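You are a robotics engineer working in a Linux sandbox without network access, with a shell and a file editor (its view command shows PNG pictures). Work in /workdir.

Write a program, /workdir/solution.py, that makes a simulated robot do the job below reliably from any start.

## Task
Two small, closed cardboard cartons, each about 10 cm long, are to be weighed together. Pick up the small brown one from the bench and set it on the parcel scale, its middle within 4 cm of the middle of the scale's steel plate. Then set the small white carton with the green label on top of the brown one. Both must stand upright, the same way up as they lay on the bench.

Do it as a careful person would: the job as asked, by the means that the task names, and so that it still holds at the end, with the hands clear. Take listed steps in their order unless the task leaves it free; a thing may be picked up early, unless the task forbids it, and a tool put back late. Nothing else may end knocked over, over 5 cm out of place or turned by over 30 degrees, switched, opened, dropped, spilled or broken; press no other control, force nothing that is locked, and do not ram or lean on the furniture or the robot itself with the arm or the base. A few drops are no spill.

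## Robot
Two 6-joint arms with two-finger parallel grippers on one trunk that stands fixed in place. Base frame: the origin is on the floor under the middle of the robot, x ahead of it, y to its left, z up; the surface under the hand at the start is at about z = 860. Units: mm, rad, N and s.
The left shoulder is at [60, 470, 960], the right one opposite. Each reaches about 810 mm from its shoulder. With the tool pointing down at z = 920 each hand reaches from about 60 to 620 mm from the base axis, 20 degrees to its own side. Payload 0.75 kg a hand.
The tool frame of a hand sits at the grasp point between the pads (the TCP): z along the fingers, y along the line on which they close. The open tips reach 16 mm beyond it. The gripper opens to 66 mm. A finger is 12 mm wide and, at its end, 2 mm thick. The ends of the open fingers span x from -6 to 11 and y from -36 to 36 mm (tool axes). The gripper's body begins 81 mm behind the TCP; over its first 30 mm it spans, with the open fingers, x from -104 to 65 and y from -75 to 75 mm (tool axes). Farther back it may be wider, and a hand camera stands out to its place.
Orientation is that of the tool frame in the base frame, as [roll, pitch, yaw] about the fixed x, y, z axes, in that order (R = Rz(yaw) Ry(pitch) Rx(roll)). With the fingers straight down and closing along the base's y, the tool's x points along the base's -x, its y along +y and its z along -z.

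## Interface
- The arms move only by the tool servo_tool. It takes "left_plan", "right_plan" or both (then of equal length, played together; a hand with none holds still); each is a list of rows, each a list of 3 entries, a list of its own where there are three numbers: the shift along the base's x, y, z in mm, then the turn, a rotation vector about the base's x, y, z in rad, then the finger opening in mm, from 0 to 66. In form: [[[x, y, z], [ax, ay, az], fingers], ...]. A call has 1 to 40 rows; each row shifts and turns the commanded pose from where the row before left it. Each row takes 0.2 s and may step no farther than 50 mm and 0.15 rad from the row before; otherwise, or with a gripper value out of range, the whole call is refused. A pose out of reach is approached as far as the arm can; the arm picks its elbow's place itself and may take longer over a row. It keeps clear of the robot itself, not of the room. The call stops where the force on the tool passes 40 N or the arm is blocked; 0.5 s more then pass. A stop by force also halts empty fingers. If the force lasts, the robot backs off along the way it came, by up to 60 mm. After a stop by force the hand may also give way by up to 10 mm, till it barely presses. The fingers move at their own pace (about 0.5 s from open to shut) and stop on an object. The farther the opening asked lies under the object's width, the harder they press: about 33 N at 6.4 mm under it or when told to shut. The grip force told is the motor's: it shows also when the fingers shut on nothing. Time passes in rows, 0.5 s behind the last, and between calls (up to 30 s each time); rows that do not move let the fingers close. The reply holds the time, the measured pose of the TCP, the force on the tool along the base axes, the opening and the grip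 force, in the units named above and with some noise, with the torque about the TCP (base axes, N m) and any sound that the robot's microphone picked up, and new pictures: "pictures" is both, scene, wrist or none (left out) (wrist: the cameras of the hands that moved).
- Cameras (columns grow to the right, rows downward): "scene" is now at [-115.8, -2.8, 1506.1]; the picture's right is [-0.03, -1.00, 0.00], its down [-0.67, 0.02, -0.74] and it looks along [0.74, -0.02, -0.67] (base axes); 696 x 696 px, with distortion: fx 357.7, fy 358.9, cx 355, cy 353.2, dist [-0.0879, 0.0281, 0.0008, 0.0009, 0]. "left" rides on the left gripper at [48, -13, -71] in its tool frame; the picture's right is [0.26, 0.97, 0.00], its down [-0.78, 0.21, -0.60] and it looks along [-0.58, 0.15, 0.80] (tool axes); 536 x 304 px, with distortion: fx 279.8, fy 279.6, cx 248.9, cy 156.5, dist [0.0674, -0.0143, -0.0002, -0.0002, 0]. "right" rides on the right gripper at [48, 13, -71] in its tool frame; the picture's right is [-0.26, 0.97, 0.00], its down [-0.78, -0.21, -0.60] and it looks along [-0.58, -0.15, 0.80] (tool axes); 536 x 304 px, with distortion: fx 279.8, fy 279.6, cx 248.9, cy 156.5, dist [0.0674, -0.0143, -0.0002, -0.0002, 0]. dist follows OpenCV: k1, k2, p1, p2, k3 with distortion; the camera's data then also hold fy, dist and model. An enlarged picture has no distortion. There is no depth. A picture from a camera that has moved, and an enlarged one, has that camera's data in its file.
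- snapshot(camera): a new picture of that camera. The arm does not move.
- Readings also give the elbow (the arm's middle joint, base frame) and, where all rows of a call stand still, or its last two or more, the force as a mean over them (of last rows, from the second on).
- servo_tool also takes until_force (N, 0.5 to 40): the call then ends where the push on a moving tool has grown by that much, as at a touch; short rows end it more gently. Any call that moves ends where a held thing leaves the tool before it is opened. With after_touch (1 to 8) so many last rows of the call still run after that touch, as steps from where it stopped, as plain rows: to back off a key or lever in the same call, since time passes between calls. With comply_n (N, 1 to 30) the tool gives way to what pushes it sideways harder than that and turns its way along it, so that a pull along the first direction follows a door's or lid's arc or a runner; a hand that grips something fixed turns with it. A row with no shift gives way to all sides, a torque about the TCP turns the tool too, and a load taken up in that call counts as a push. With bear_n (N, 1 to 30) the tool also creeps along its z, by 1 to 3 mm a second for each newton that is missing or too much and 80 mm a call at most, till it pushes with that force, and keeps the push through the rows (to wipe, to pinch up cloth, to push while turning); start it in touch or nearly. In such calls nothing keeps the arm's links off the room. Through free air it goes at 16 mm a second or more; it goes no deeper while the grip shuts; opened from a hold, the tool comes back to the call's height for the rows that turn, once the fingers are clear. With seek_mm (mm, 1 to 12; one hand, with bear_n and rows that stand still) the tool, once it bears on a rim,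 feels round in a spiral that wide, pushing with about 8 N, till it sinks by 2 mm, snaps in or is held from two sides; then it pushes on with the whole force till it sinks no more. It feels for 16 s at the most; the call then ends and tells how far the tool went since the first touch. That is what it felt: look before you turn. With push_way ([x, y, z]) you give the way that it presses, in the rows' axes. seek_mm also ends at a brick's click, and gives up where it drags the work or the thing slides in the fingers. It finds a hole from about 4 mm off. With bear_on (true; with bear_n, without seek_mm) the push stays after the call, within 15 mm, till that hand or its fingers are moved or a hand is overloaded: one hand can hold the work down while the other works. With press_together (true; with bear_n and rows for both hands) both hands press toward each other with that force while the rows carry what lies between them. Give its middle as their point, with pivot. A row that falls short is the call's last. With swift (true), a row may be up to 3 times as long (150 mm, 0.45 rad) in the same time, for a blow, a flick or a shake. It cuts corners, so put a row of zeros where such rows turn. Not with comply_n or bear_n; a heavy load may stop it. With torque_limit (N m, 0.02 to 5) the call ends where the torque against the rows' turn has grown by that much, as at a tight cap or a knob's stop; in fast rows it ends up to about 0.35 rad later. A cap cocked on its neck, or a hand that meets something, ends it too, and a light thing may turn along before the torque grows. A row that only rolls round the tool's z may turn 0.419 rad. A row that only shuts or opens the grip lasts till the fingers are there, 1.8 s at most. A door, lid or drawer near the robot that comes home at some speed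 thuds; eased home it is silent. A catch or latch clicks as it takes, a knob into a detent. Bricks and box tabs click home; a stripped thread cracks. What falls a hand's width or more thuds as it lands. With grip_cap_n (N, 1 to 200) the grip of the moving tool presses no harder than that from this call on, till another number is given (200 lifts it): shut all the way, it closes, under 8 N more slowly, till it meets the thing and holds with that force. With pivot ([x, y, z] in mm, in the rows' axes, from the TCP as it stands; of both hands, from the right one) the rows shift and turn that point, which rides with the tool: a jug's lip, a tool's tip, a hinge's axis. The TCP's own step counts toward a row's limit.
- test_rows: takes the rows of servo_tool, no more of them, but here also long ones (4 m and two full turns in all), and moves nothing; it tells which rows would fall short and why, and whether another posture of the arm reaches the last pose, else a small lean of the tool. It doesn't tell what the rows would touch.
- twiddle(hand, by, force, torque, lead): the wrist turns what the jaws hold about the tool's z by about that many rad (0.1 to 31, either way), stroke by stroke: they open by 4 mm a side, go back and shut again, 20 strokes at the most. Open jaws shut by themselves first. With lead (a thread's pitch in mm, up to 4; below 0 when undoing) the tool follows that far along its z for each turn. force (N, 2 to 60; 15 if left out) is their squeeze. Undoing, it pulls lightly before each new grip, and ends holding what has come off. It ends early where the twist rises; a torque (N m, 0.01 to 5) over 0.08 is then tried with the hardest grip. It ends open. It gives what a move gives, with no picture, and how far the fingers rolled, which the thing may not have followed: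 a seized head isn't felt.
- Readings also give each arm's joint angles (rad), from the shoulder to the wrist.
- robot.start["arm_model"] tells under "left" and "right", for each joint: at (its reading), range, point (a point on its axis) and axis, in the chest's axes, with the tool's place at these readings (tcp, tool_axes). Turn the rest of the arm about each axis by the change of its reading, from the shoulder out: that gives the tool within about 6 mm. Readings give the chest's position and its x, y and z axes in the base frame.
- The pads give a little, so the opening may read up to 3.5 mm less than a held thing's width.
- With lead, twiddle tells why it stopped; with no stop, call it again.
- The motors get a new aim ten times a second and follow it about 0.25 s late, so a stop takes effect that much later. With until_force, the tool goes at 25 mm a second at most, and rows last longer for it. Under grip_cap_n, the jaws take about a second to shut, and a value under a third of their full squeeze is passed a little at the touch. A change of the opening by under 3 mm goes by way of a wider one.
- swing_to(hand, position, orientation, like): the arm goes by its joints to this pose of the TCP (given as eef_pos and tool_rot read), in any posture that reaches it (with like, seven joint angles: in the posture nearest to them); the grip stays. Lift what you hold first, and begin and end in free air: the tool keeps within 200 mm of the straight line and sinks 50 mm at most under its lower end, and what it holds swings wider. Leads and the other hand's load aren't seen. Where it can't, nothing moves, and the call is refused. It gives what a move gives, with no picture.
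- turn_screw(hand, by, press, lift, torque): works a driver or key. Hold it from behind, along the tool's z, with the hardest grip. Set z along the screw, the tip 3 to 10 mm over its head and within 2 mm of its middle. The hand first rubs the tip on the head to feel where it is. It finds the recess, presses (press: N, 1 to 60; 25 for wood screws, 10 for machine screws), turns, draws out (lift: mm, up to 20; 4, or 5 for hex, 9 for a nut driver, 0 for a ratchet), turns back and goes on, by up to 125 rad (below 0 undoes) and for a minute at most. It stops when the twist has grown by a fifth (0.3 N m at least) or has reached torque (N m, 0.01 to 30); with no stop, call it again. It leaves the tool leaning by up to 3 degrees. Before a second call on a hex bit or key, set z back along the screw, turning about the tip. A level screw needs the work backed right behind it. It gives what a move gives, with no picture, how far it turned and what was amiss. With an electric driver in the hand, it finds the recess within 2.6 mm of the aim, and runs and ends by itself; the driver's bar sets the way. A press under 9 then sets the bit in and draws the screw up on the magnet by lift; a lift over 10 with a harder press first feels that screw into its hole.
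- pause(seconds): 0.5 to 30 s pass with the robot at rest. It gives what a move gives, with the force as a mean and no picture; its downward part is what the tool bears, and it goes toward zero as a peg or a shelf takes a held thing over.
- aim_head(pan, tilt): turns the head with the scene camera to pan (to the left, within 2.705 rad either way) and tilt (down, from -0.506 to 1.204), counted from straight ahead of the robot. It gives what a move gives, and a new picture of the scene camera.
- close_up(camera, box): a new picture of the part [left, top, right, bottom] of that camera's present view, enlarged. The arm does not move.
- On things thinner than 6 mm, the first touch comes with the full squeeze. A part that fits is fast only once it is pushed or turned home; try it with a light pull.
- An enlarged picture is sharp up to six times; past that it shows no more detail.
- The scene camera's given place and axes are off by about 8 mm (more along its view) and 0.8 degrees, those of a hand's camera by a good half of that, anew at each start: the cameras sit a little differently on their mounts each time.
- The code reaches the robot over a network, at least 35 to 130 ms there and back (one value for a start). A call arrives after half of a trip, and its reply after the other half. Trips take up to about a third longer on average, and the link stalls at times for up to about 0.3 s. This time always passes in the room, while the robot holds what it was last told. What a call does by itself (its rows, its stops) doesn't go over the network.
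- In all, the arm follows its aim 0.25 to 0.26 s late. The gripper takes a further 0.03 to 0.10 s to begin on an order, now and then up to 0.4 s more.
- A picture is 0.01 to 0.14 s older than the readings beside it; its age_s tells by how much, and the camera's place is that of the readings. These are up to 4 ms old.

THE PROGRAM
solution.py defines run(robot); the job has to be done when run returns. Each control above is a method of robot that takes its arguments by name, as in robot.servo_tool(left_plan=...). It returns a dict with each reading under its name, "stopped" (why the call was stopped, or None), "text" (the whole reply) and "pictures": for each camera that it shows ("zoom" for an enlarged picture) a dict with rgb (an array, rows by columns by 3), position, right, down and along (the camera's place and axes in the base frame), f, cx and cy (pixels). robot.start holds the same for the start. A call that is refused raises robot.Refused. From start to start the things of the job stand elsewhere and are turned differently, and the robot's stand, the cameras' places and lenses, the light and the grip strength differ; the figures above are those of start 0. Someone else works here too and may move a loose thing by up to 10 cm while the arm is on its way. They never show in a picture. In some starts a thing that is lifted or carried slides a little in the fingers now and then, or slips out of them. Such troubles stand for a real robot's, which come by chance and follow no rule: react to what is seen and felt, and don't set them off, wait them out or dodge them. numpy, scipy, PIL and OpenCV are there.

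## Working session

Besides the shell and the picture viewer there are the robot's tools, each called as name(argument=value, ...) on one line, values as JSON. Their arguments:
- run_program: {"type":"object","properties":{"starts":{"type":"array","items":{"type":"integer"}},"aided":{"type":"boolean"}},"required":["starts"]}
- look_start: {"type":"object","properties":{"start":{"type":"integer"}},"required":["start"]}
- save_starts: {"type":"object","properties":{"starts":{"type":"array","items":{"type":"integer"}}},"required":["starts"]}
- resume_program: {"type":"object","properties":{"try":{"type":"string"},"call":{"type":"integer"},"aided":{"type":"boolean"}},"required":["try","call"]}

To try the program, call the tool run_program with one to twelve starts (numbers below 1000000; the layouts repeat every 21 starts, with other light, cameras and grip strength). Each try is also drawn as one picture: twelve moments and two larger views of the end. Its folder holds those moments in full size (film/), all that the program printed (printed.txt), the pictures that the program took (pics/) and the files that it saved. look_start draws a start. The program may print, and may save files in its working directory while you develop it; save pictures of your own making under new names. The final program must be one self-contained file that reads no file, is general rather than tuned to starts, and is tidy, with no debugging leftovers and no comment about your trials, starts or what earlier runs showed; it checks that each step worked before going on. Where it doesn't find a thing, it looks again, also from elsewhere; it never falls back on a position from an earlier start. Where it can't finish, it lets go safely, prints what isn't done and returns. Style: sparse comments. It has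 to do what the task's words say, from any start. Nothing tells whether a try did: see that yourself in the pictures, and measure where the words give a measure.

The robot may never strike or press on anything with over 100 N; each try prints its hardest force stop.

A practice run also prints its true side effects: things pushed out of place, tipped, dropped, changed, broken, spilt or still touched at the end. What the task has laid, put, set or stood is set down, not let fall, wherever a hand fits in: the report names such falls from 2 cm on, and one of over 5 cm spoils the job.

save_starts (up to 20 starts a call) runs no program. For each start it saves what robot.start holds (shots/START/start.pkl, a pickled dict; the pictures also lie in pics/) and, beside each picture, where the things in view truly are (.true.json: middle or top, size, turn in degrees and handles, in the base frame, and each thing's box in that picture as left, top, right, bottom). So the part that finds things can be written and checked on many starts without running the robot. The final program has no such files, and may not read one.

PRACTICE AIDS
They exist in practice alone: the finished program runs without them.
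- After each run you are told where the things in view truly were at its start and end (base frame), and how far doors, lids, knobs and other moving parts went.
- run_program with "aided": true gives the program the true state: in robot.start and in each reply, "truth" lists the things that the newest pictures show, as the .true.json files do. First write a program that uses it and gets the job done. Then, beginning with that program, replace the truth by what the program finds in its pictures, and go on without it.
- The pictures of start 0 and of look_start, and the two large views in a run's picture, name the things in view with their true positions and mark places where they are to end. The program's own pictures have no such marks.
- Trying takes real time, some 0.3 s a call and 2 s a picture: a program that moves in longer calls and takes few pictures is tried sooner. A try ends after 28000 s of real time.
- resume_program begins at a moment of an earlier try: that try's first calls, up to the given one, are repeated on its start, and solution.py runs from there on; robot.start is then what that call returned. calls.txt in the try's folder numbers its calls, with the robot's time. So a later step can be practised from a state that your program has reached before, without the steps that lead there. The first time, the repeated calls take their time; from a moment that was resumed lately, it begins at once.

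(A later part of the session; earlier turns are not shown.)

```bash
cd /workdir && cat src/03_lid.py src/04_handcam.py src/05_plate.py
```

```text
# The lid, and where a lid would lie that bore the label of the carton's flank.
LID = pose((0, 0, 23.5))
FLANK = pose((0, -30.5, -18.4), turn([np.pi / 2, 0, 0]))


class Carton:
    """Finds a carton by its label. `candidates`, `fit` and `search_near` deal in the poses of lids."""

    LABEL, LABEL_Y = (90.0, 16.9), 18.9
    XS, YS = np.arange(-47.5, 48), np.arange(-12.5, 11)
    # How far a fit may stray from its guess, in shifts and turns along the label's axes.
    LOOSE, STEADY, GRIPPED = (40, 40, 25, 0.1, 0.1, 0.3), (40, 40, 25, 0.025, 0.025, 0.3), (8, 0.5, 8, 0.01, 0.06, 0.01)

    def __init__(self, name, art, card, label):
        self.name = name
        rows = [[SHADES.index(c) / 9 for c in row.ljust(76)] for row in art.split("\n")[1:-1]]
        ink = np.zeros((len(self.YS), len(self.XS)), np.float32)
        ink[6:20, 10:86] = rows[::-1]
        across = np.clip(self.LABEL[1] / 2 + 0.5 - abs(self.YS), 0, 1)[:, None]
        ground = across * np.clip(self.LABEL[0] / 2 + 0.5 - abs(self.XS), 0, 1)
        rim = (1 - across) * (self.YS > 0)[:, None] + 0 * ground
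        self.layers = np.dstack([ink, ground, rim, np.ones_like(ink)]).astype(np.float32)
        self.inside = (abs(self.YS) < 7)[:, None] & (abs(self.XS) < 42)
        self.core = (self.YS < 7)[:, None] & (abs(self.XS) < 42)
        lid = np.zeros((56, 96, 3), np.float32) + card
        lid[34:] += ((ground[..., None] * np.subtract(label, card) + ink[..., None] * np.subtract(245, label))[:22])
        lid[27:29] *= 0.55
        self.lid = lid.astype(np.float32)
        self.portrait = Portrait(apply(LID, grid(np.arange(-47, 48, 2), np.arange(-27, 28, 2))), self.shrunk(2))

    def shrunk(self, cell):
        return cv2.resize(self.lid, None, fx=1 / cell, fy=1 / cell, interpolation=cv2.INTER_AREA)

    def candidates(self, view, planes, reach, cell, squash=np.eye(3)):
        """Lid poses found by shifting each of the given poses in its own plane, best first."""
        model = features(cv2.GaussianBlur(self.shrunk(cell), (0, 0), 0.8))
        h, w = model.shape[:2]
        n = int(reach / cell)
        xs, ys = [(np.arange(size + 2 * n) - n - (size - 1) / 2) * cell for size in (w, h)]
        found = []
        for T in planes:
            sheet = pose(T[:3, 3], squash @ T[:3, :3])
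            image, seen = view.flatten(sheet, xs, ys)
            score = masked_correlation(features(cv2.GaussianBlur(image, (0, 0), 0.8)), seen, model)
            if reach > 100:
                # A long straight edge scores all along its length, a lid only in one place.
                beside = np.pad(score, ((0, 0), (w, w))).clip(0)
                score -= np.maximum(beside[:, :-2 * w], beside[:, 2 * w:]) / 2
            for _ in range(4 if reach > 100 else 2):
                i, j = np.unravel_index(score.argmax(), score.shape)
                found.append((float(score[i, j]), pose(apply(sheet, ((j - n) * cell, (i - n) * cell, 0)), T[:3, :3])))
                cv2.circle(score, (int(j), int(i)), int(25 / cell), -1, -1)
        return [T for score, T in sorted(found, key=lambda item: -item[0]) if score > 0.3]

    def fit(self, view, guess, freedom=LOOSE):
        """Fits the label to the picture. Returns the pose and how well the print agrees."""
        to_label = pose((0, self.LABEL_Y, 0))
        T = start = guess @ to_label
        P = grid(self.XS, self.YS)
        prior = 1 / np.square(freedom)
        for sigma in (3, 2, 2, 1.4, 1.4, 1, 1, 0.7, 0.7, 0.7):
            image, seen = view.flatten(T, self.XS, self.YS, 3)
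            ray = P - (inv(T) @ view.T)[:3, 3]
            if seen[self.inside].mean() < 0.2 or ray[0, 0, 2] > -5:
                return guess, 0.0
            cover = blur(seen, sigma)[..., None] + 1e-6
            image, layers = [blur(a * seen[..., None], sigma) / cover for a in (image, self.layers)]
            use = cv2.erode(seen, np.ones((3, 3)), borderValue=0) > 0
            if sigma < 1.2:
                use &= self.core
            image = unshaded(image, layers @ np.linalg.lstsq(layers[use], image[use], rcond=1e-4)[0], use)
            colours = np.linalg.lstsq(layers[use], image[use], rcond=1e-4)[0]
            model = layers @ colours
            gy, gx = [g[use] for g in np.gradient((model + image) / 2, axis=(0, 1))]
            x, y, slope = P[use][:, :1], P[use][:, 1:2], (ray[..., :2] / ray[..., 2:])[use]
            gz = -(gx * slope[:, :1] + gy * slope[:, 1:])
            J = np.stack([gx, gy, gz, gz * y, -gz * x, gy * x - gx * y], -1).reshape(-1, 6)
            residual = (model - image)[use]
            size = norm(residual, axis=1)
            spread = 1.5 * np.median(size) + 2
            weight = np.repeat(1 / (1 + (size / (2 * spread)) ** 2), 3) / (spread * 4 * sigma) ** 2
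            off = inv(start) @ T
            step = np.linalg.solve(J.T @ (J * weight[:, None]) + np.diag(prior),
                                   J.T @ (weight * residual.ravel()) - prior * np.r_[off[:3, 3], rotvec(off)])
            T = T @ pose(step[:3], turn(step[3:]))
        text = use & self.inside
        if text.sum() < 100 or layers[text, 0].std() < 0.1 or colours[0].mean() < 40:
            return guess, 0.0
        return T @ inv(to_label), float(np.corrcoef(image[text, 0], layers[text, 0])[0, 1])

    def search_near(self, view, guess, reach):
        planes = [guess @ pose((0, 0, dz), turn([0, pitch, yaw]))
                  for dz in (-10, 0, 10) for pitch in (-0.06, 0.06) for yaw in np.arange(-0.24, 0.25, 0.08)]
        best = guess, 0.0
        for T in self.candidates(view, planes, reach, 2)[:12]:
            best = max(best, self.fit(view, T), key=lambda item: item[1])
            if best[1] > 0.93:
                break
        return best

    def level_lids(self, view, centre):
        planes = [level(*centre, yaw) for yaw in np.arange(36) * np.pi / 18]
        return islice(distinct(self.candidates(view, planes, 330, 3)), 6)

    def tilted_lids(self, view, centre):
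        sight = unit(centre - view.T[:3, 3])
        tilts = [turn([lean * np.cos(way), lean * np.sin(way), 0]) for lean in (0.35, 0.7, 1.1, np.pi / 2)
                 for way in np.linspace(0, 2 * np.pi, int(17 * np.sin(lean)) + 1, endpoint=False)]
        planes = [pose(centre, R @ turn(yaw * UP)) for R in tilts if R[:, 2] @ sight < -0.35 for yaw in YAWS]
        return islice(distinct(self.candidates(view, planes, 200, 3, np.eye(3) - np.outer(sight, UP) / sight[2])), 8)

    def behind(self, view, lid):
        """The carton's pose, given a label. That may be the flank's, and from afar it may slant either way."""
        label = lid @ pose((0, self.LABEL_Y, 0))
        sight = unit(label[:3, 3] - view.T[:3, 3])
        mirrored = pose(label[:3, 3], (np.eye(3) - 2 * np.outer(sight, sight)) @ label[:3, :3] * [1, 1, -1])
        options = [T @ pose((0, -self.LABEL_Y, 0)) @ inv(face) for T in (label, mirrored) for face in (LID, FLANK)]
        outline = Outline(view, label[:3, 3])
        fits = [outline.fit(T, 0.08) for T in options]
        best = np.argmax([share for _, share in fits] + 0.12 * upright(options[0]) * np.eye(4)[0])
        trace(None, "behind", shares=[share for _, share in fits], best=best)  #DEV
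        return options[0] if best == 0 and upright(options[0]) else fits[best][0]

    def facing(self, view, T, expected):
        """Of the four ways round that fit the outline T, the one that shows its labels where the picture has them."""
        def evidence(U):
            total = -0.01 * norm(rotvec(U @ inv(expected)))
            for lid in (U @ LID, U @ FLANK):
                frontal = unit(view.T[:3, 3] - lid[:3, 3]) @ lid[:3, 2]
                total += max(frontal - 0.1, 0) * (self.fit(view, lid, self.STEADY)[1] - 0.5)
            return total
        return max((T @ pose(rotation=turn(np.pi * axis)) for axis in np.eye(4, 3)), key=evidence)

    def locate(self, view, expected, reach):
        """The carton near an expected pose, by the label on top or, if there is none, by its edges; or None."""
        for face in (LID, FLANK):
            if face[:3, 2] @ top_face(expected)[:3, 2] > 0.9:
                lid, match = self.fit(view, expected @ face, self.STEADY) if reach < 40 else (None, 0)
                if match < 0.9:
                    lid, match = self.search_near(view, expected @ face, reach)
                trace(None, "sight", match=match, T=lid @ inv(face), expected=expected, view=view)  #DEV
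                return lid @ inv(face) if match > 0.8 else None
        poses = [pose(expected[:3, 3] + dz * UP, turn(yaw * UP) @ expected[:3, :3])
                 for dz in (-8, 0, 8) for yaw in (-0.1, 0, 0.1)]
        T, share = Outline(view, expected[:3, 3]).search(poses, reach if reach > 40 else 10, 0.04)
        trace(None, "sight", match=share, T=T, expected=expected, view=view)  #DEV
        return T if share > 0.55 else None

    def in_fingers(self, view, expected):
        """A held carton, which may have slid and pivoted between the pads; None if its label doesn't show."""
        best = self.fit(view, expected @ LID, self.GRIPPED)
        if best[1] < 0.9:
            slides = product(np.arange(-12, 13, 3), np.arange(-34, 5, 2), np.arange(-0.5, 0.51, 0.1))
            poses = expected @ np.array([pose((x, 0, z), turn([0, pivot, 0])) for x, z, pivot in slides])
            fits = [self.fit(view, T @ LID, self.GRIPPED) for T, _ in self.portrait.ranked(view, poses)[:8]]
            best = max(fits + [best], key=lambda item: item[1])
        self.match = best[1]  #DEV
        return best[0] @ inv(LID) if best[1] > 0.8 else None


def unshaded(image, model, use):
    """Evens out the brightness along the label, since the hand's shadow may fall on one end."""
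    both, alone = [blur((a * model * use[..., None]).sum((0, 2))[None], 12) + 1e-6 for a in (image, model)]
    return image / (both / alone).clip(0.3, 3)[..., None]


def distinct(poses):
    kept = []
    for T in poses:
        if all(abs(T - U)[:3].dot([40, 0, 0, 1]).max() > 25 for U in kept):
            kept.append(T)
            yield T


def masked_correlation(image, seen, model):
    """Normalised correlation of a colour model with the seen part of an image, at every shift."""
    h, w = model.shape[:2]
    model = model - model.mean((0, 1))

    def slide(a, b):
        return cv2.matchTemplate(np.ascontiguousarray(a), np.ascontiguousarray(b), cv2.TM_CCORR)

    def total(a):
        sums = cv2.integral(a, sdepth=cv2.CV_64F)
        return sums[h:, w:] - sums[:-h, w:] - sums[h:, :-w] + sums[:-h, :-w]

    image = (image - image.mean((0, 1))) * seen[..., None]
    n = np.maximum(total(seen), 1)
    image_sum = total(image)
    model_sum = np.dstack([slide(seen, model[..., c]) for c in range(3)])
    both = slide(image, model) - (image_sum * model_sum).sum(2) / n
    image_var = total((image ** 2).sum(2)) - (image_sum ** 2).sum(2) / n
    model_var = slide(seen, (model ** 2).sum(2)) - (model_sum ** 2).sum(2) / n
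    score = both / np.sqrt(np.maximum(image_var, 0.3 * model_var).clip(1e-3) * model_var.clip(1e-3))
    return (score * np.clip(n / (0.5 * h * w), 0, 1)).astype(np.float32)


BROWN = Carton("brown", BROWN_PRINT, card=(174, 138, 96), label=(70, 71, 74))
WHITE = Carton("white", WHITE_PRINT, card=(181, 177, 168), label=(62, 117, 68))


class HandCamera:
    """A hand's camera. Its place on the gripper is measured from the outline of the open fingers."""

    # Outer, end and inner edge of a finger in tool axes, y counted from its pad.
    EDGES = np.array([[[14.59, 13.44, -12], [9.26, 2.5, 14]],
                      [[8.5, -0.44, 15.96], [-0.7, 0.22, 14.15]],
                      [[-1.29, 0.15, 13], [-14.88, 3.86, -25]]])

    def __init__(self, side):
        along, right = np.array([-0.577, 0.153 * side, 0.8023]), np.array([0.256 * side, 0.9667, 0])
        self.nominal = pose((48, -13 * side, -71), turn(rotvec(np.array([right, np.cross(along, right), along]).T)))
        self.error = np.zeros(6)
        self.backdrop = None
        self.quality = 0.0

    def mount(self, error=None):
        e = self.error if error is None else error
        return pose(self.nominal[:3, 3] + e[:3], turn(e[3:]) @ self.nominal[:3, :3])

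    def edges(self, gap):
        edges = self.EDGES + [0, gap / 2, 0]
        return np.concatenate([edges, (edges * [1, -1, 1])[::-1, ::-1]])

    def calibrate(self, picture, gap):
        view = View(picture)
        grey = cv2.GaussianBlur(view.rgb.mean(2), (0, 0), 0.7)
        # The fingers are dark in every picture; what lies behind them is bright in at least one.
        self.backdrop = grey if self.backdrop is None else np.maximum(self.backdrop, grey)
        edges = self.edges(gap)
        runs = np.repeat(edges[:, 1] - edges[:, 0], 10, 0)
        points = np.repeat(edges[:, 0], 10, 0) + runs * np.tile(np.linspace(0.15, 0.85, 10), 6)[:, None]

        def outline(error):
            view.T = self.mount(error)
            uv = view.pixels(points)
            run = view.pixels(points + 0.01 * runs) - uv
            return uv, run[:, ::-1] * [-1, 1] / norm(run, axis=1, keepdims=True)

        def contrast(image, uv, out):
            a, b = [cv2.remap(image, (uv + d).astype(np.float32), None, cv2.INTER_LINEAR,
                              borderMode=cv2.BORDER_REPLICATE) for d in (out, -out)]
            return a - b

        log = np.log(self.backdrop + 10)
        shifts = grid(np.arange(-48, 49, 3), np.arange(-48, 49, 3)).reshape(-1, 1, 3)[..., :2]
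        trials = []
        for depth in range(-18, 19, 6):
            error = np.r_[self.nominal[:3, 2] * depth, 0, 0, 0]
            uv, out = outline(error)
            score = contrast(log, uv + shifts, 3 * out).clip(-0.3, 0.5).mean(1)
            trials.append((score.max(), error, uv + shifts[score.argmax()]))
        _, error, target = max(trials, key=lambda trial: trial[0])
        prior = 1 / np.array([4, 4, 5, 0.006, 0.006, 0.006]) ** 2
        for span in (0, 0, 8, 5, 4, 3, 2, 2):
            uv, out = outline(error)
            if span:
                s = np.arange(-span, span + 0.1, 0.25)
                rise = contrast(self.backdrop, uv[:, None] + s[:, None] * out[:, None], 0.75 * out[:, None])
                peak = rise.max(1, keepdims=True)
                share = (rise - peak / 2).clip(0) * (abs(s - s[rise.argmax(1), None]) < 2) + 1e-9
                miss = share @ s / share.sum(1)
                weight = (peak[:, 0] > 12) / (1 + (4 * miss / span) ** 2)
            else:
                miss, weight = ((target - uv) * out).sum(1), np.full(len(uv), 0.1)
            J = np.stack([((outline(error + d)[0] - uv) * out).sum(1) / 1e-4 for d in np.eye(6) * 1e-4], 1)
            error = error + np.linalg.solve(J.T @ (J * weight[:, None]) / 0.4 + np.diag(prior),
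                                            J.T @ (weight * miss) / 0.4 - prior * error)
        if weight.mean() > self.quality:
            self.error, self.quality = error, weight.mean()

    def view(self, picture, tool, gap):
        if gap > OPEN - 1 and self.quality < 0.9:
            self.calibrate(picture, gap)
        view = View(picture, self.mount())
        for finger in self.edges(gap).reshape(2, 6, 3):
            uv = view.pixels(finger)
            ends = [uv[a] + (uv[a] - uv[b]) * 3 for a, b in ((5, 4), (0, 1))]
            cv2.fillPoly(view.hidden, [np.vstack([uv, ends]).round().astype(np.int32)], 1)
        view.hidden = cv2.dilate(view.hidden, np.ones((7, 7)))
        view.T = tool @ view.T
        return view


def plate_candidates(view, centre, reach, yaws):
    """Rectangles of the plate's size that have an edge along each side, best first."""
    cell = 3.0
    span = np.arange(-reach - 180, reach + 180, cell)
    half = (PLATE / 2 / cell).round().astype(int)
    found = []
    for yaw in yaws:
        T = level(centre[0], centre[1], PLATE_Z - 2, yaw)
        image, seen = view.flatten(T, span, span, 1)
        log = np.log(cv2.GaussianBlur(image, (0, 0), 0.8) + 25)
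        log = 3 * log - 2 * log.mean(2, keepdims=True)
        gy, gx = [norm(g, axis=2) * cv2.erode(seen, np.ones((5, 5))) for g in np.gradient(log, axis=(0, 1))]
        ends = cv2.dilate(cv2.blur(np.tanh((gx - gy).clip(0) / 0.07), (1, 2 * half[1] - 8)), np.ones((1, 5)))
        sides = cv2.dilate(cv2.blur(np.tanh((gy - gx).clip(0) / 0.07), (2 * half[0] - 8, 1)), np.ones((5, 1)))
        four = np.array([np.roll(ends, s * half[0], 1) for s in (1, -1)]
                        + [np.roll(sides, s * half[1], 0) for s in (1, -1)])
        inner = cv2.blur(np.tanh((gx + gy) / 0.1), tuple(2 * half - 14))
        score = (four.mean(0) + four.min(0)) / 2 - inner
        score[abs(span) > reach] = score[:, abs(span) > reach] = -1
        i, j = np.unravel_index(cv2.blur(score, (3, 3)).argmax(), score.shape)
        found.append((float(score[i, j]), T @ pose((span[j], span[i], 2))))
    return sorted(found, key=lambda item: -item[0])


def fit_plate(view, T):
    """Draws the plate's outline onto the edges in the picture. Returns the pose and the share found of each side."""
    along = np.linspace(-0.42, 0.42, 24)
    out = np.repeat([[1, 0, 0], [-1, 0, 0], [0, 1, 0], [0, -1, 0]], len(along), 0)
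    rim = (out / 2 + out[:, [1, 0, 2]] * np.tile(along, 4)[:, None]) * np.r_[PLATE, 0]
    rise = 0.0
    for span in (16, 12, 8, 5, 4, 3):
        eye = (inv(T) @ view.T)[:3, 3]
        points = rim - np.outer(((eye - rim) * out).sum(1) > 0, [0, 0, PLATE_RIM])
        s = np.arange(-span - 2, span + 2.1, 0.5)
        colours, seen = view.sample(apply(T, points[:, None] + s[:, None] * out[:, None]))
        log = np.log(cv2.blur(colours, (1, 1)) + 25)
        step = norm(log[:, 8:] - log[:, :-8], axis=2) * seen[:, 4:-4]
        share = (step - 0.7 * step.max(1, keepdims=True)).clip(0) * (abs(s[4:-4] - s[4 + step.argmax(1), None]) < 3)
        miss = share @ s[4:-4] / (share.sum(1) + 1e-9)
        weight = (step.max(1) > 0.07) / (1 + (3 * miss / span) ** 2) ** 2
        ray = points - eye
        J = np.c_[out[:, :2], -(out * ray).sum(1) / ray[:, 2], np.cross(points, out)[:, 2]]
        prior = np.array([1e-3, 1e-3, 4e-3, 1])
        move = np.linalg.solve(J.T @ (J * weight[:, None]) + np.diag(prior),
                               J.T @ (weight * miss) - prior * [0, 0, rise, 0])
        rise += move[2]
        T = T @ level(*move)
    return T, ((step.max(1) > 0.07) & (abs(miss) < 2)).reshape(4, -1).mean(1)


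def face_panel(view, T):
    """Turns the plate's frame so that +y points to the dark panel with the display."""
    def darkness(side):
        strip = grid(np.linspace(-125, 125, 30), side * (PLATE[1] / 2 + np.linspace(35, 55, 5)), -20)
        colours = view.sample(apply(T, strip))[0]
        return -np.median(colours[..., 0])
    return T if darkness(1) > darkness(-1) else T @ level(0, 0, 0, np.pi)
```

```bash
cd /workdir && cat src/06_head.py src/07_arm.py
```

```text
class Sighting:
    """Something as the head camera saw it, and the height at which it must be."""

    def __init__(self, head, T, z, range_sd):
        self.head, self.raw, self.z, self.range_sd = head, inv(head.fix) @ T, z, range_sd
        self.felt, self.doubted = None, False

    def place(self, fix):
        eye, T = apply(fix, self.head.eye), fix @ self.raw
        ray = T[:3, 3] - eye
        stretch = (self.z - eye[2]) / ray[2]
        return shifted(settled(T), (stretch - 1) * ray), (stretch - 1) * norm(ray)

    @property
    def T(self):
        return self.place(self.head.fix)[0]


class Head:
    """The scene camera. Its error is worked out from known heights and from where the hands found things."""

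    def __init__(self, robot):
        self.robot = robot
        self.aim(0.0, 0.8)

    def aim(self, pan, tilt):
        self.fix, self.sightings = np.eye(4), []
        self.picture = self.robot.aim_head(pan=pan, tilt=tilt)["pictures"]["scene"]
        self.eye = np.array(self.picture["position"], float)

    def view(self, picture=None):
        view = View(picture or self.picture)
        view.T = self.fix @ view.T
        return view

    def snapshot(self):
        self.picture = self.robot.snapshot(camera="scene")["pictures"]["scene"]

    def zoom(self, point, radius):
        whole = self.view()
        size = np.array(whole.rgb.shape[1::-1])
        half = int(np.clip(radius * whole.f[0] / norm(point - self.eye), size[0] / 12, size.min() / 2))
        u, v = np.clip(whole.pixels(point), half, size - half).astype(int).tolist()
        reply = self.robot.close_up(camera="scene", box=[u - half, v - half, u + half, v + half])
        return self.view(reply["pictures"]["zoom"])

    def calibrate(self):
        def fix_of(error):
            return pose(self.eye + error[:3], turn(error[3:])) @ pose(-self.eye)

        def residuals(error):
            out = list(error / [9, 8, 9, 0.014, 0.014, 0.014])
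            for sighting in self.sightings:
                T, miss = sighting.place(fix_of(error))
                out.append(miss / sighting.range_sd)
                if sighting.felt is not None:
                    out.extend((T[:2, 3] - sighting.felt) / 6)
            return out

        self.fix = fix_of(least_squares(residuals, np.zeros(6), x_scale=[1, 1, 1, 1e-3, 1e-3, 1e-3],
                                        loss="soft_l1", f_scale=2).x)


def largest(mask):
    labels = cv2.connectedComponents(mask.astype(np.uint8))[1]
    return labels == np.bincount(labels[labels > 0], minlength=2).argmax()


def scale_blocks(plate):
    height = PLATE_Z - BENCH_Z
    return [Block(plate, (*PLATE, height)), Block(plate @ pose((0, (PLATE[1] + PANEL[1]) / 2, PANEL[2] - height)), PANEL)]


class Room:
    """What stands on the bench: known blocks, and columns wherever the picture shows something other than wood."""

    CELL = 10.0
    XS, YS, ZS = np.arange(100, 1000, CELL), np.arange(-700, 800, CELL), np.arange(0, 270, CELL)
    TALL = 14

    def __init__(self, view, blocks, ignored, margin=0):
        self.blocks, self.margin = blocks, margin
        floor = grid(self.XS, self.YS, BENCH_Z)
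        log = np.log(cv2.medianBlur(view.rgb, 3) + 10)
        middle = view.sample(grid(np.arange(250, 700, 10), np.arange(-400, 500, 10), BENCH_Z))[0]
        log -= np.median(np.log(middle + 10), axis=(0, 1))
        warmth = log[..., 0] - log[..., 2]
        wood = (log.mean(2) > -0.38) & (warmth > -0.33) & (warmth < 0.25)
        known = np.max([view.silhouette(corners) for corners in [block.corners for block in blocks] + ignored], 0)
        other = ~wood & (cv2.dilate(known, np.ones((13, 13))) == 0)
        other = cv2.morphologyEx(other.astype(np.uint8), cv2.MORPH_OPEN, np.ones((5, 5)))
        other |= ~largest(other == 0) & (cv2.morphologyEx(other, cv2.MORPH_CLOSE, np.ones((25, 25))) > 0)

        def lookup(mask, z):
            return cv2.remap(mask.astype(np.uint8), view.pixels(floor + [0, 0, z]).astype(np.float32), None,
                             cv2.INTER_NEAREST)

        bare = largest(cv2.morphologyEx(lookup(other == 0, 0), cv2.MORPH_OPEN, np.ones((5, 5))))
        bench = cv2.morphologyEx((np.cumsum(bare, 1) > 2).astype(np.uint8), cv2.MORPH_CLOSE, np.ones((21, 1)))
        solid = np.cumprod([lookup(other, z) * bench for z in self.ZS], 0).astype(np.uint8)
        self.free = self.CELL * distance_transform_edt(np.pad(bench * (1 - solid[0]), 1))[1:-1, 1:-1]
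        tall = cv2.dilate(solid[self.TALL], np.ones((7, 7)))
        self.low = BENCH_Z + cv2.dilate((self.CELL * solid.sum(0) * (1 - tall)).astype(np.float32), np.ones((5, 5)))
        # Flaps of open boxes lean out over the bench.
        solid[self.TALL:] = tall
        solid[-1, 0, 0] = 1
        self.gap = self.CELL * distance_transform_edt(1 - solid)

    def including(self, block):
        room = copy(self)
        room.blocks = self.blocks + [block]
        return room

    def at(self, field, points):
        index = (points[..., ::-1] - [BENCH_Z, self.YS[0], self.XS[0]]) / self.CELL
        index = np.clip(index[..., -field.ndim:].round().astype(int), 0, np.array(field.shape) - 1)
        return field[tuple(np.moveaxis(index, -1, 0))]

    def crowding(self, points):
        """Cost of how near a set of hand points (last but one axis) comes to things."""
        near = np.min([block.distance(points).min(-1) for block in self.blocks], 0) - self.margin
        above = points[..., 2].min(-1) - BENCH_Z
        return (over(14, np.minimum(near, above + 5), 7) + over(4, np.minimum(near, above), 1.2)
                + over(30, self.at(self.gap, points).min(-1), 12))

    def height(self, points, margin=22):
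        """The height to be cleared at and around these points."""
        height = self.at(self.low, points)
        for block in self.blocks:
            height = np.where(block.distance(points, 2) < margin, np.maximum(height, block.top), height)
        return height


DOWN = np.diag([-1.0, 1.0, -1.0])
UPPER_ARM, FOREARM, HAND = 305.9, 300.0, 200.0
REACH = 601.0
STRETCHED = 0.8
# Per joint: its give in rad per N m, and the torques that overcome its friction in either sense.
GIVE = np.array([4, 6.6, 4, 10, 10, 0]) / 1000
FRICTION = np.array([[-0.45, -4.2, -1.9, -0.15, -0.37, -0.05], [0.35, 2.3, 1.4, 0.12, 0.37, 0.05]])
HAND_POINTS = np.array(
    [(x, s * min(35.5 + 0.42 * (14 - z), 66), z) for z in (*range(16, -45, -5), -60) for s in (1, -1)
     for x in (9 + 0.2 * (14 - z), -1 - 0.36 * (14 - z))]
    + list(product((-35, 35), (-75, -25, 25, 75), (-81, -111)))
    + [(x, y, z) for x, z in ((65, -65), (65, -90), (-70, -88), (-104, -95), (-104, -135)) for y in (-25, 25)]
    + list(product((-35, 35), (-35, 35), (-160, -230))), float)


def in_turns(path):
    """Near full stretch, the friction of a rising shoulder and a folding elbow reads as 40 N, so they take turns."""
    fold = path[0][2]
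    for i, (start, end) in enumerate(zip(path, path[1:]), 2):
        if fold > STRETCHED or end[2] < fold + 0.003 or end[1] > start[1]:
            fold = end[2]
            yield end
            continue
        for q in np.linspace(start, end, int(abs(end[2] - start[2]) / 0.06) + 2)[1:]:
            yield np.r_[q[0], q[1] - 0.004, fold - 0.004, q[3:]]
            if q[2] > fold + 0.03 or i == len(path):
                yield np.r_[q[:2], fold, q[3:]]
                yield q
                fold = q[2]


class Linkage:
    """The geometry of one arm. Poses are true ones as far as known; `skew` is how the hand is off its readings."""

    def __init__(self, side):
        self.shoulder = np.array([60.0, 470.0 * side, 960.0])
        self.skew = np.eye(3)

    def as_read(self, tools):
        tools = tools.copy()
        tools[..., :3, :3] = self.skew.T @ tools[..., :3, :3]
        return tools

    def wrist(self, readings):
        return readings[..., :3, 3] - HAND * readings[..., :3, 2] - self.shoulder

    def span(self, tools):
        return norm(self.wrist(self.as_read(tools)), axis=-1)

    def joints(self, readings):
        """Angles of base, shoulder, elbow, forearm roll, wrist bend and wrist spin."""
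        x, y, z = np.moveaxis(self.wrist(readings), -1, 0)
        fold = np.arccos(np.clip((x * x + y * y + z * z - UPPER_ARM ** 2 - FOREARM ** 2) / (2 * UPPER_ARM * FOREARM), -1, 1))
        pitch = np.arctan2(np.hypot(x, y), z) - np.arctan2(FOREARM * np.sin(fold), UPPER_ARM + FOREARM * np.cos(fold))
        azimuth = np.arctan2(y, x)
        ca, sa, c, s = [f(angle)[..., None] for angle in (azimuth, pitch + fold) for f in (np.cos, np.sin)]
        x, y, z = np.moveaxis(readings[..., :3, :3], -2, 0)
        x, y = ca * x + sa * y, ca * y - sa * x
        x, z = c * x - s * z, s * x + c * z
        return np.stack([azimuth, pitch, fold, np.arctan2(y[..., 2], x[..., 2]), np.arccos(z[..., 2].clip(-1, 1)),
                         np.arctan2(z[..., 1], -z[..., 0])], -1)

    def pose_at(self, q):
        upper = Rotation.from_euler("ZY", q[:2]).as_matrix()
        fore = upper @ turn([0, q[2], 0])
        hand = fore @ Rotation.from_euler("ZYZ", q[3:]).as_matrix()
        return pose(self.shoulder + (UPPER_ARM * upper + FOREARM * fore + HAND * hand)[:, 2], hand)

    def torques(self, q, force, torque):
        """The motors' torques that read as this force and torque."""
        T = self.pose_at(q)
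        return -np.array([(self.wrist(U) - self.wrist(T)) @ force / 1000 + rotvec(U @ inv(T)) @ torque
                          for U in map(self.pose_at, q + np.eye(6) * 1e-4)]) / 1e-4

    def friction(self, q):
        """The shoulder's friction grows with the weight on it."""
        return FRICTION * [1, (norm(self.wrist(self.pose_at(q))[:2]) + 70) / 570, 1, 1, 1, 1]

    def strain(self, tools):
        """Cost of holding these tool poses; infinite where the joints don't allow them."""
        span, q = self.span(tools), self.joints(self.as_read(tools))
        roll, bend, spin = q[..., 3], q[..., 4], abs(q[..., 5])
        # The hand stays bent down from the forearm, so that no way between two poses straightens the wrist.
        droop = np.arctan2(np.sin(bend) * np.cos(roll), np.cos(bend))
        cost = over(span, 535, 22) + over(spin, 2, 0.6) + over(0.7, droop, 0.25)
        allowed = (span > 200) & (span < REACH + 0.1) & (droop > 0.35) & (bend < 2.14) & (spin < 2.85)
        return np.where(allowed, cost, np.inf)

    def can_hold(self, tools):
        return np.isfinite(self.strain(self.within_reach(tools)))

    def within_reach(self, tools):
        wrist = self.wrist(self.as_read(tools))
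        out = norm(wrist[..., :2], axis=-1, keepdims=True)
        excess = (out - np.sqrt(REACH ** 2 - wrist[..., 2:] ** 2)).clip(0)
        return shifted(tools, -wrist * [1, 1, 0] * excess / out)

    def polar(self, T):
        wrist = self.wrist(T)
        azimuth = np.arctan2(wrist[1], wrist[0])
        angles = Rotation.from_matrix(turn([0, 0, -azimuth]) @ T[:3, :3] @ DOWN).as_euler("ZYX")
        return np.r_[azimuth, norm(wrist[:2]), wrist[2], angles]

    def sweep(self, start, end, bow):
        """Tool poses from start to end round the shoulder, drawn in by `bow` half-way."""
        s = np.linspace(0, 1, 160)
        q = self.polar(start) + np.outer(s, self.polar(end) - self.polar(start))
        q[:, 1] = np.maximum(q[:, 1] - bow * np.sin(np.pi * s), min(q[0, 1], q[-1, 1], 260))
        tools = np.tile(np.eye(4), (len(s), 1, 1))
        tools[:, :3, :3] = Rotation.from_euler("ZYX", q[:, 3:] + q[:, :1] * [1, 0, 0]).as_matrix() @ DOWN
        wrist = np.c_[q[:, 1] * np.cos(q[:, 0]), q[:, 1] * np.sin(q[:, 0]), q[:, 2]]
        return shifted(tools, self.shoulder + wrist + HAND * tools[:, :3, 2])

    def route(self, start, end, room, load=np.zeros((0, 3))):
        """A way between two poses that rises over low things and passes tall ones."""
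        if room is None:
            return self.sweep(start, end, 0)
        points = np.vstack([HAND_POINTS, load])
        routes = []
        for bow in (0, 50, 100, 160):
            tools = self.sweep(start, end, bow)
            cloud = placed(tools, points)
            lift = (room.height(cloud) + CLEARANCE - cloud[..., 2]).max(1).clip(0)
            run = np.r_[0, np.cumsum(norm(np.diff(cloud[..., :2], axis=0), axis=2).max(1))]
            lift = (lift - 1.2 * (abs(run - run[:, None]) - 12).clip(0)).max(1)
            tools = self.within_reach(shifted(tools, np.outer(lift, UP)))
            gap = room.at(room.gap, placed(tools, points)).min(1)
            rise, fall = [self.within_reach(shifted(np.tile(T, (20, 1, 1)), np.outer(np.linspace(0, up, 20), UP)))
                          for T, up in ((start, lift[0]), (end, lift[-1]))]
            routes.append((over(45, gap, 1).mean() + bow / 5 + lift.mean() / 2,
                           np.concatenate([rise, tools, fall[::-1]])))
        return min(routes, key=lambda item: item[0])[1]


class Arm(Linkage):
    """Drives one arm. Each joint's command leads it by its sag and by the give that its friction takes."""

    def __init__(self, robot, name):
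        super().__init__(SIDE[name])
        self.robot, self.name = robot, name
        self.home = pose((230, 520 * SIDE[name], 1080), DOWN)
        self.camera = HandCamera(SIDE[name])
        self.sag, self.stiffness = np.zeros(6), np.ones((2, 6))
        self.opening = OPEN
        self.read(robot.start)
        self.restart()
        self.camera.view(robot.start["pictures"][name], self.tool, self.gap)

    def read(self, reply):
        self.reply = reply
        self.reading = pose(reply[self.name + "_eef_pos"],
                            Rotation.from_euler("xyz", reply[self.name + "_tool_rot"]).as_matrix())
        self.gap = reply[self.name + "_finger_gap"]

    def restart(self):
        self.command, self.aim, self.sense = self.reading, self.reading, np.full(6, 0.5)

    @property
    def tool(self):
        return pose(self.reading[:3, 3], self.skew @ self.reading[:3, :3])

    @property
    def target(self):
        return pose(self.aim[:3, 3], self.skew @ self.aim[:3, :3])

    @property
    def lag(self):
        return (self.aim - self.reading)[:3, 3]

    @property
    def parked(self):
        return norm((self.reading - self.home)[:3, 3]) < 40

    @property
    def holding(self):
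        return self.opening == 0 and CARTON[2] - 7 < self.gap < CARTON[1] + 3.5

    def send(self, rows, **options):
        self.read(self.robot.servo_tool(**{self.name + "_plan": rows}, **options))
        trace(self, "play" if np.any(rows[0][0]) else "grip")  #DEV
        if self.reply["stopped"]:
            print(f"The {self.name} arm {self.reply['stopped']}")
            self.restart()
        return not self.reply["stopped"]

    def stand(self, rows, **options):
        self.send([[[0, 0, 0], [0, 0, 0], self.opening]] * rows, **options)

    def grip(self, opening):
        self.opening = opening
        self.stand(4)

    def play(self, tools, free=True):
        """Moves through the poses. Returns whether all rows ran."""
        aims = self.as_read(self.within_reach(np.asarray(tools)))
        path = self.joints(np.concatenate([[self.reading], aims]))
        rows, last = [], path[0].copy()
        for q in in_turns(path) if self.holding else path[1:]:
            turning = abs(q - last) > 0.0015
            self.sense[turning], last[turning] = (q > last)[turning], q[turning]
            drag = (self.friction(q) * self.stiffness * [1 - self.sense, self.sense]).sum(0)
            command = self.pose_at(q + self.sag + GIVE * drag)
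            shift, spin = (command - self.command)[:3, 3], rotvec(command @ inv(self.command))
            n = int(max(norm(shift) / 48, norm(spin) / 0.14)) + 1
            rows += [[(shift / n).tolist(), (spin / n).tolist(), self.opening]] * n
            self.command = command
        self.aim = aims[-1]
        return all(self.send(rows[first:first + 40]) for first in range(0, len(rows), 40)) and self.learn(path[0], free)

    def learn(self, before, free):
        """Updates the sag from the motors' torques, and in free air the friction. Returns whether the arm followed."""
        q = self.joints(self.reading)
        effort = self.torques(q, self.reply[self.name + "_contact_force"], self.reply[self.name + "_wrist_torque"])
        felt = self.pose_at(q + self.sag + GIVE * effort)
        if norm((felt - self.command)[:3, 3]) > 55 or norm(rotvec(felt @ inv(self.command))) > 0.2:
            print(f"The {self.name} arm fell short.")
            self.command, self.aim = felt, self.reading
            return False
        gain = 0.65 if norm(q - before) < 0.3 else 0.9
        self.sag = np.clip(self.sag + gain * (self.joints(self.command) - q - GIVE * effort - self.sag), -0.12, 0.12)
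        if free:
            excess = effort / self.friction(q) - self.stiffness
            telling = (self.sense == [[0], [1]]) & ((excess > 0) | ((q - before) * [[-1], [1]] > 0.004))
            self.stiffness = np.clip(self.stiffness + 0.35 * excess * telling, 0.6, 1.6)
        return True

    def glide(self, target, free=True):
        """Straight to the target in one call."""
        start = self.target
        shift, spin = (target - start)[:3, 3], rotvec(target @ inv(start))
        n = int(max(norm(shift) / 12, norm(spin) / 0.05)) + 1
        return self.play([pose(start[:3, 3] + s * shift, turn(s * spin) @ start[:3, :3])
                          for s in np.arange(1, n + 1) / n], free)

    def settle(self, target, tolerance, tries):
        """Goes to the target, and again until the hand is within the tolerance, given in tool axes."""
        for _ in range(tries):
            if not self.glide(target):
                return False
            if (abs(self.lag @ target[:3, :3]) < tolerance).all():
                break
        return True

    def press_on(self, target, step):
        """Straight to the target in steps. Returns False as soon as something holds the hand back."""
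        shift = (target - self.target)[:3, 3]
        way, n = shift / norm(shift), int(norm(shift) / step) + 1
        return all(self.glide(shifted(target, -shift * left / n), free=False) and self.lag @ way < 7
                   for left in range(n - 1, -1, -1))

    def relax(self):
        self.sense[:] = 0.5
        self.play([self.tool], free=False)

    def follow(self, tools, speed, spin, longest=np.inf):
        """Along the poses, or the first `longest` rows' worth of them. Returns whether their end was reached."""
        turns = Rotation.from_matrix(tools[1:, :3, :3] @ np.swapaxes(tools[:-1, :3, :3], 1, 2)).magnitude()
        time = np.r_[0, np.cumsum(np.maximum(norm(np.diff(tools[:, :3, 3], axis=0), axis=1) / speed, turns / spin))]
        end = time[-1] if time[-1] < 1.5 * longest else longest
        s = np.linspace(0, np.pi, int(end * np.pi / 2) + 3)[1:]
        rows = np.searchsorted(time, end * (1 - np.cos(s)) / 2).clip(0, len(tools) - 1)
        return self.play(tools[rows]) and end == time[-1]

    def travel(self, end, room):
        return self.follow(self.route(self.target, end, room), 42, 0.13)

    def park(self, room):
        for _ in range(4):
            if self.parked:
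                return
            if not self.travel(self.home, room):
                self.glide(shifted(self.tool, 40 * UP))
        raise Failure(f"the {self.name} arm is blocked")

    def look(self):
        self.stand(1, pictures="wrist")
        return self.camera.view(self.reply["pictures"][self.name], self.tool, self.gap)

    def sight(self, carton, expected, reach):
        """Finds a carton of known orientation in the hand's picture and learns the hand's skew from it."""
        T = carton.locate(self.look(), expected, reach)
        if T is None:
            return None
        error = expected[:3, :3] @ T[:3, :3].T
        if norm(rotvec(error @ self.skew)) > 0.25:
            return None
        self.skew = error @ self.skew
        return pose(self.reading[:3, 3] + error @ (T - self.reading)[:3, 3], expected[:3, :3])

    def inspect(self, carton, held):
        """The held carton's pose in the tool. It is measured anew where its lid shows, since it may slide."""
        if held[2, 2] > -0.3:
            return held
        T = carton.in_fingers(self.look(), self.tool @ held)
        trace(self, "inspect", match=carton.match, T=held if T is None else inv(self.tool) @ T, expected=held)  #DEV
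        return held if T is None else inv(self.tool) @ T

    def set_down(self, held):
        """Lowers the held carton until something bears it."""
        T = self.target @ held
        self.press_on(shifted(self.target, (BENCH_Z - 35 + half_height(T) - T[2, 3]) * UP), 4)
        self.relax()

    def let_go(self, distance):
        """Opens the hand and draws it back."""
        if self.opening != OPEN:
            self.grip(OPEN)
        start = self.target
        for out in np.r_[5:40:9, distance]:
            self.glide(shifted(start, min(out, distance) * way_out(start)))


def way_out(tool):
    """Between straight up and back along the fingers, without moving towards either of them."""
    return unit(UP - tool[:3, 2] - tool[2, 1] * tool[:3, 1])
```

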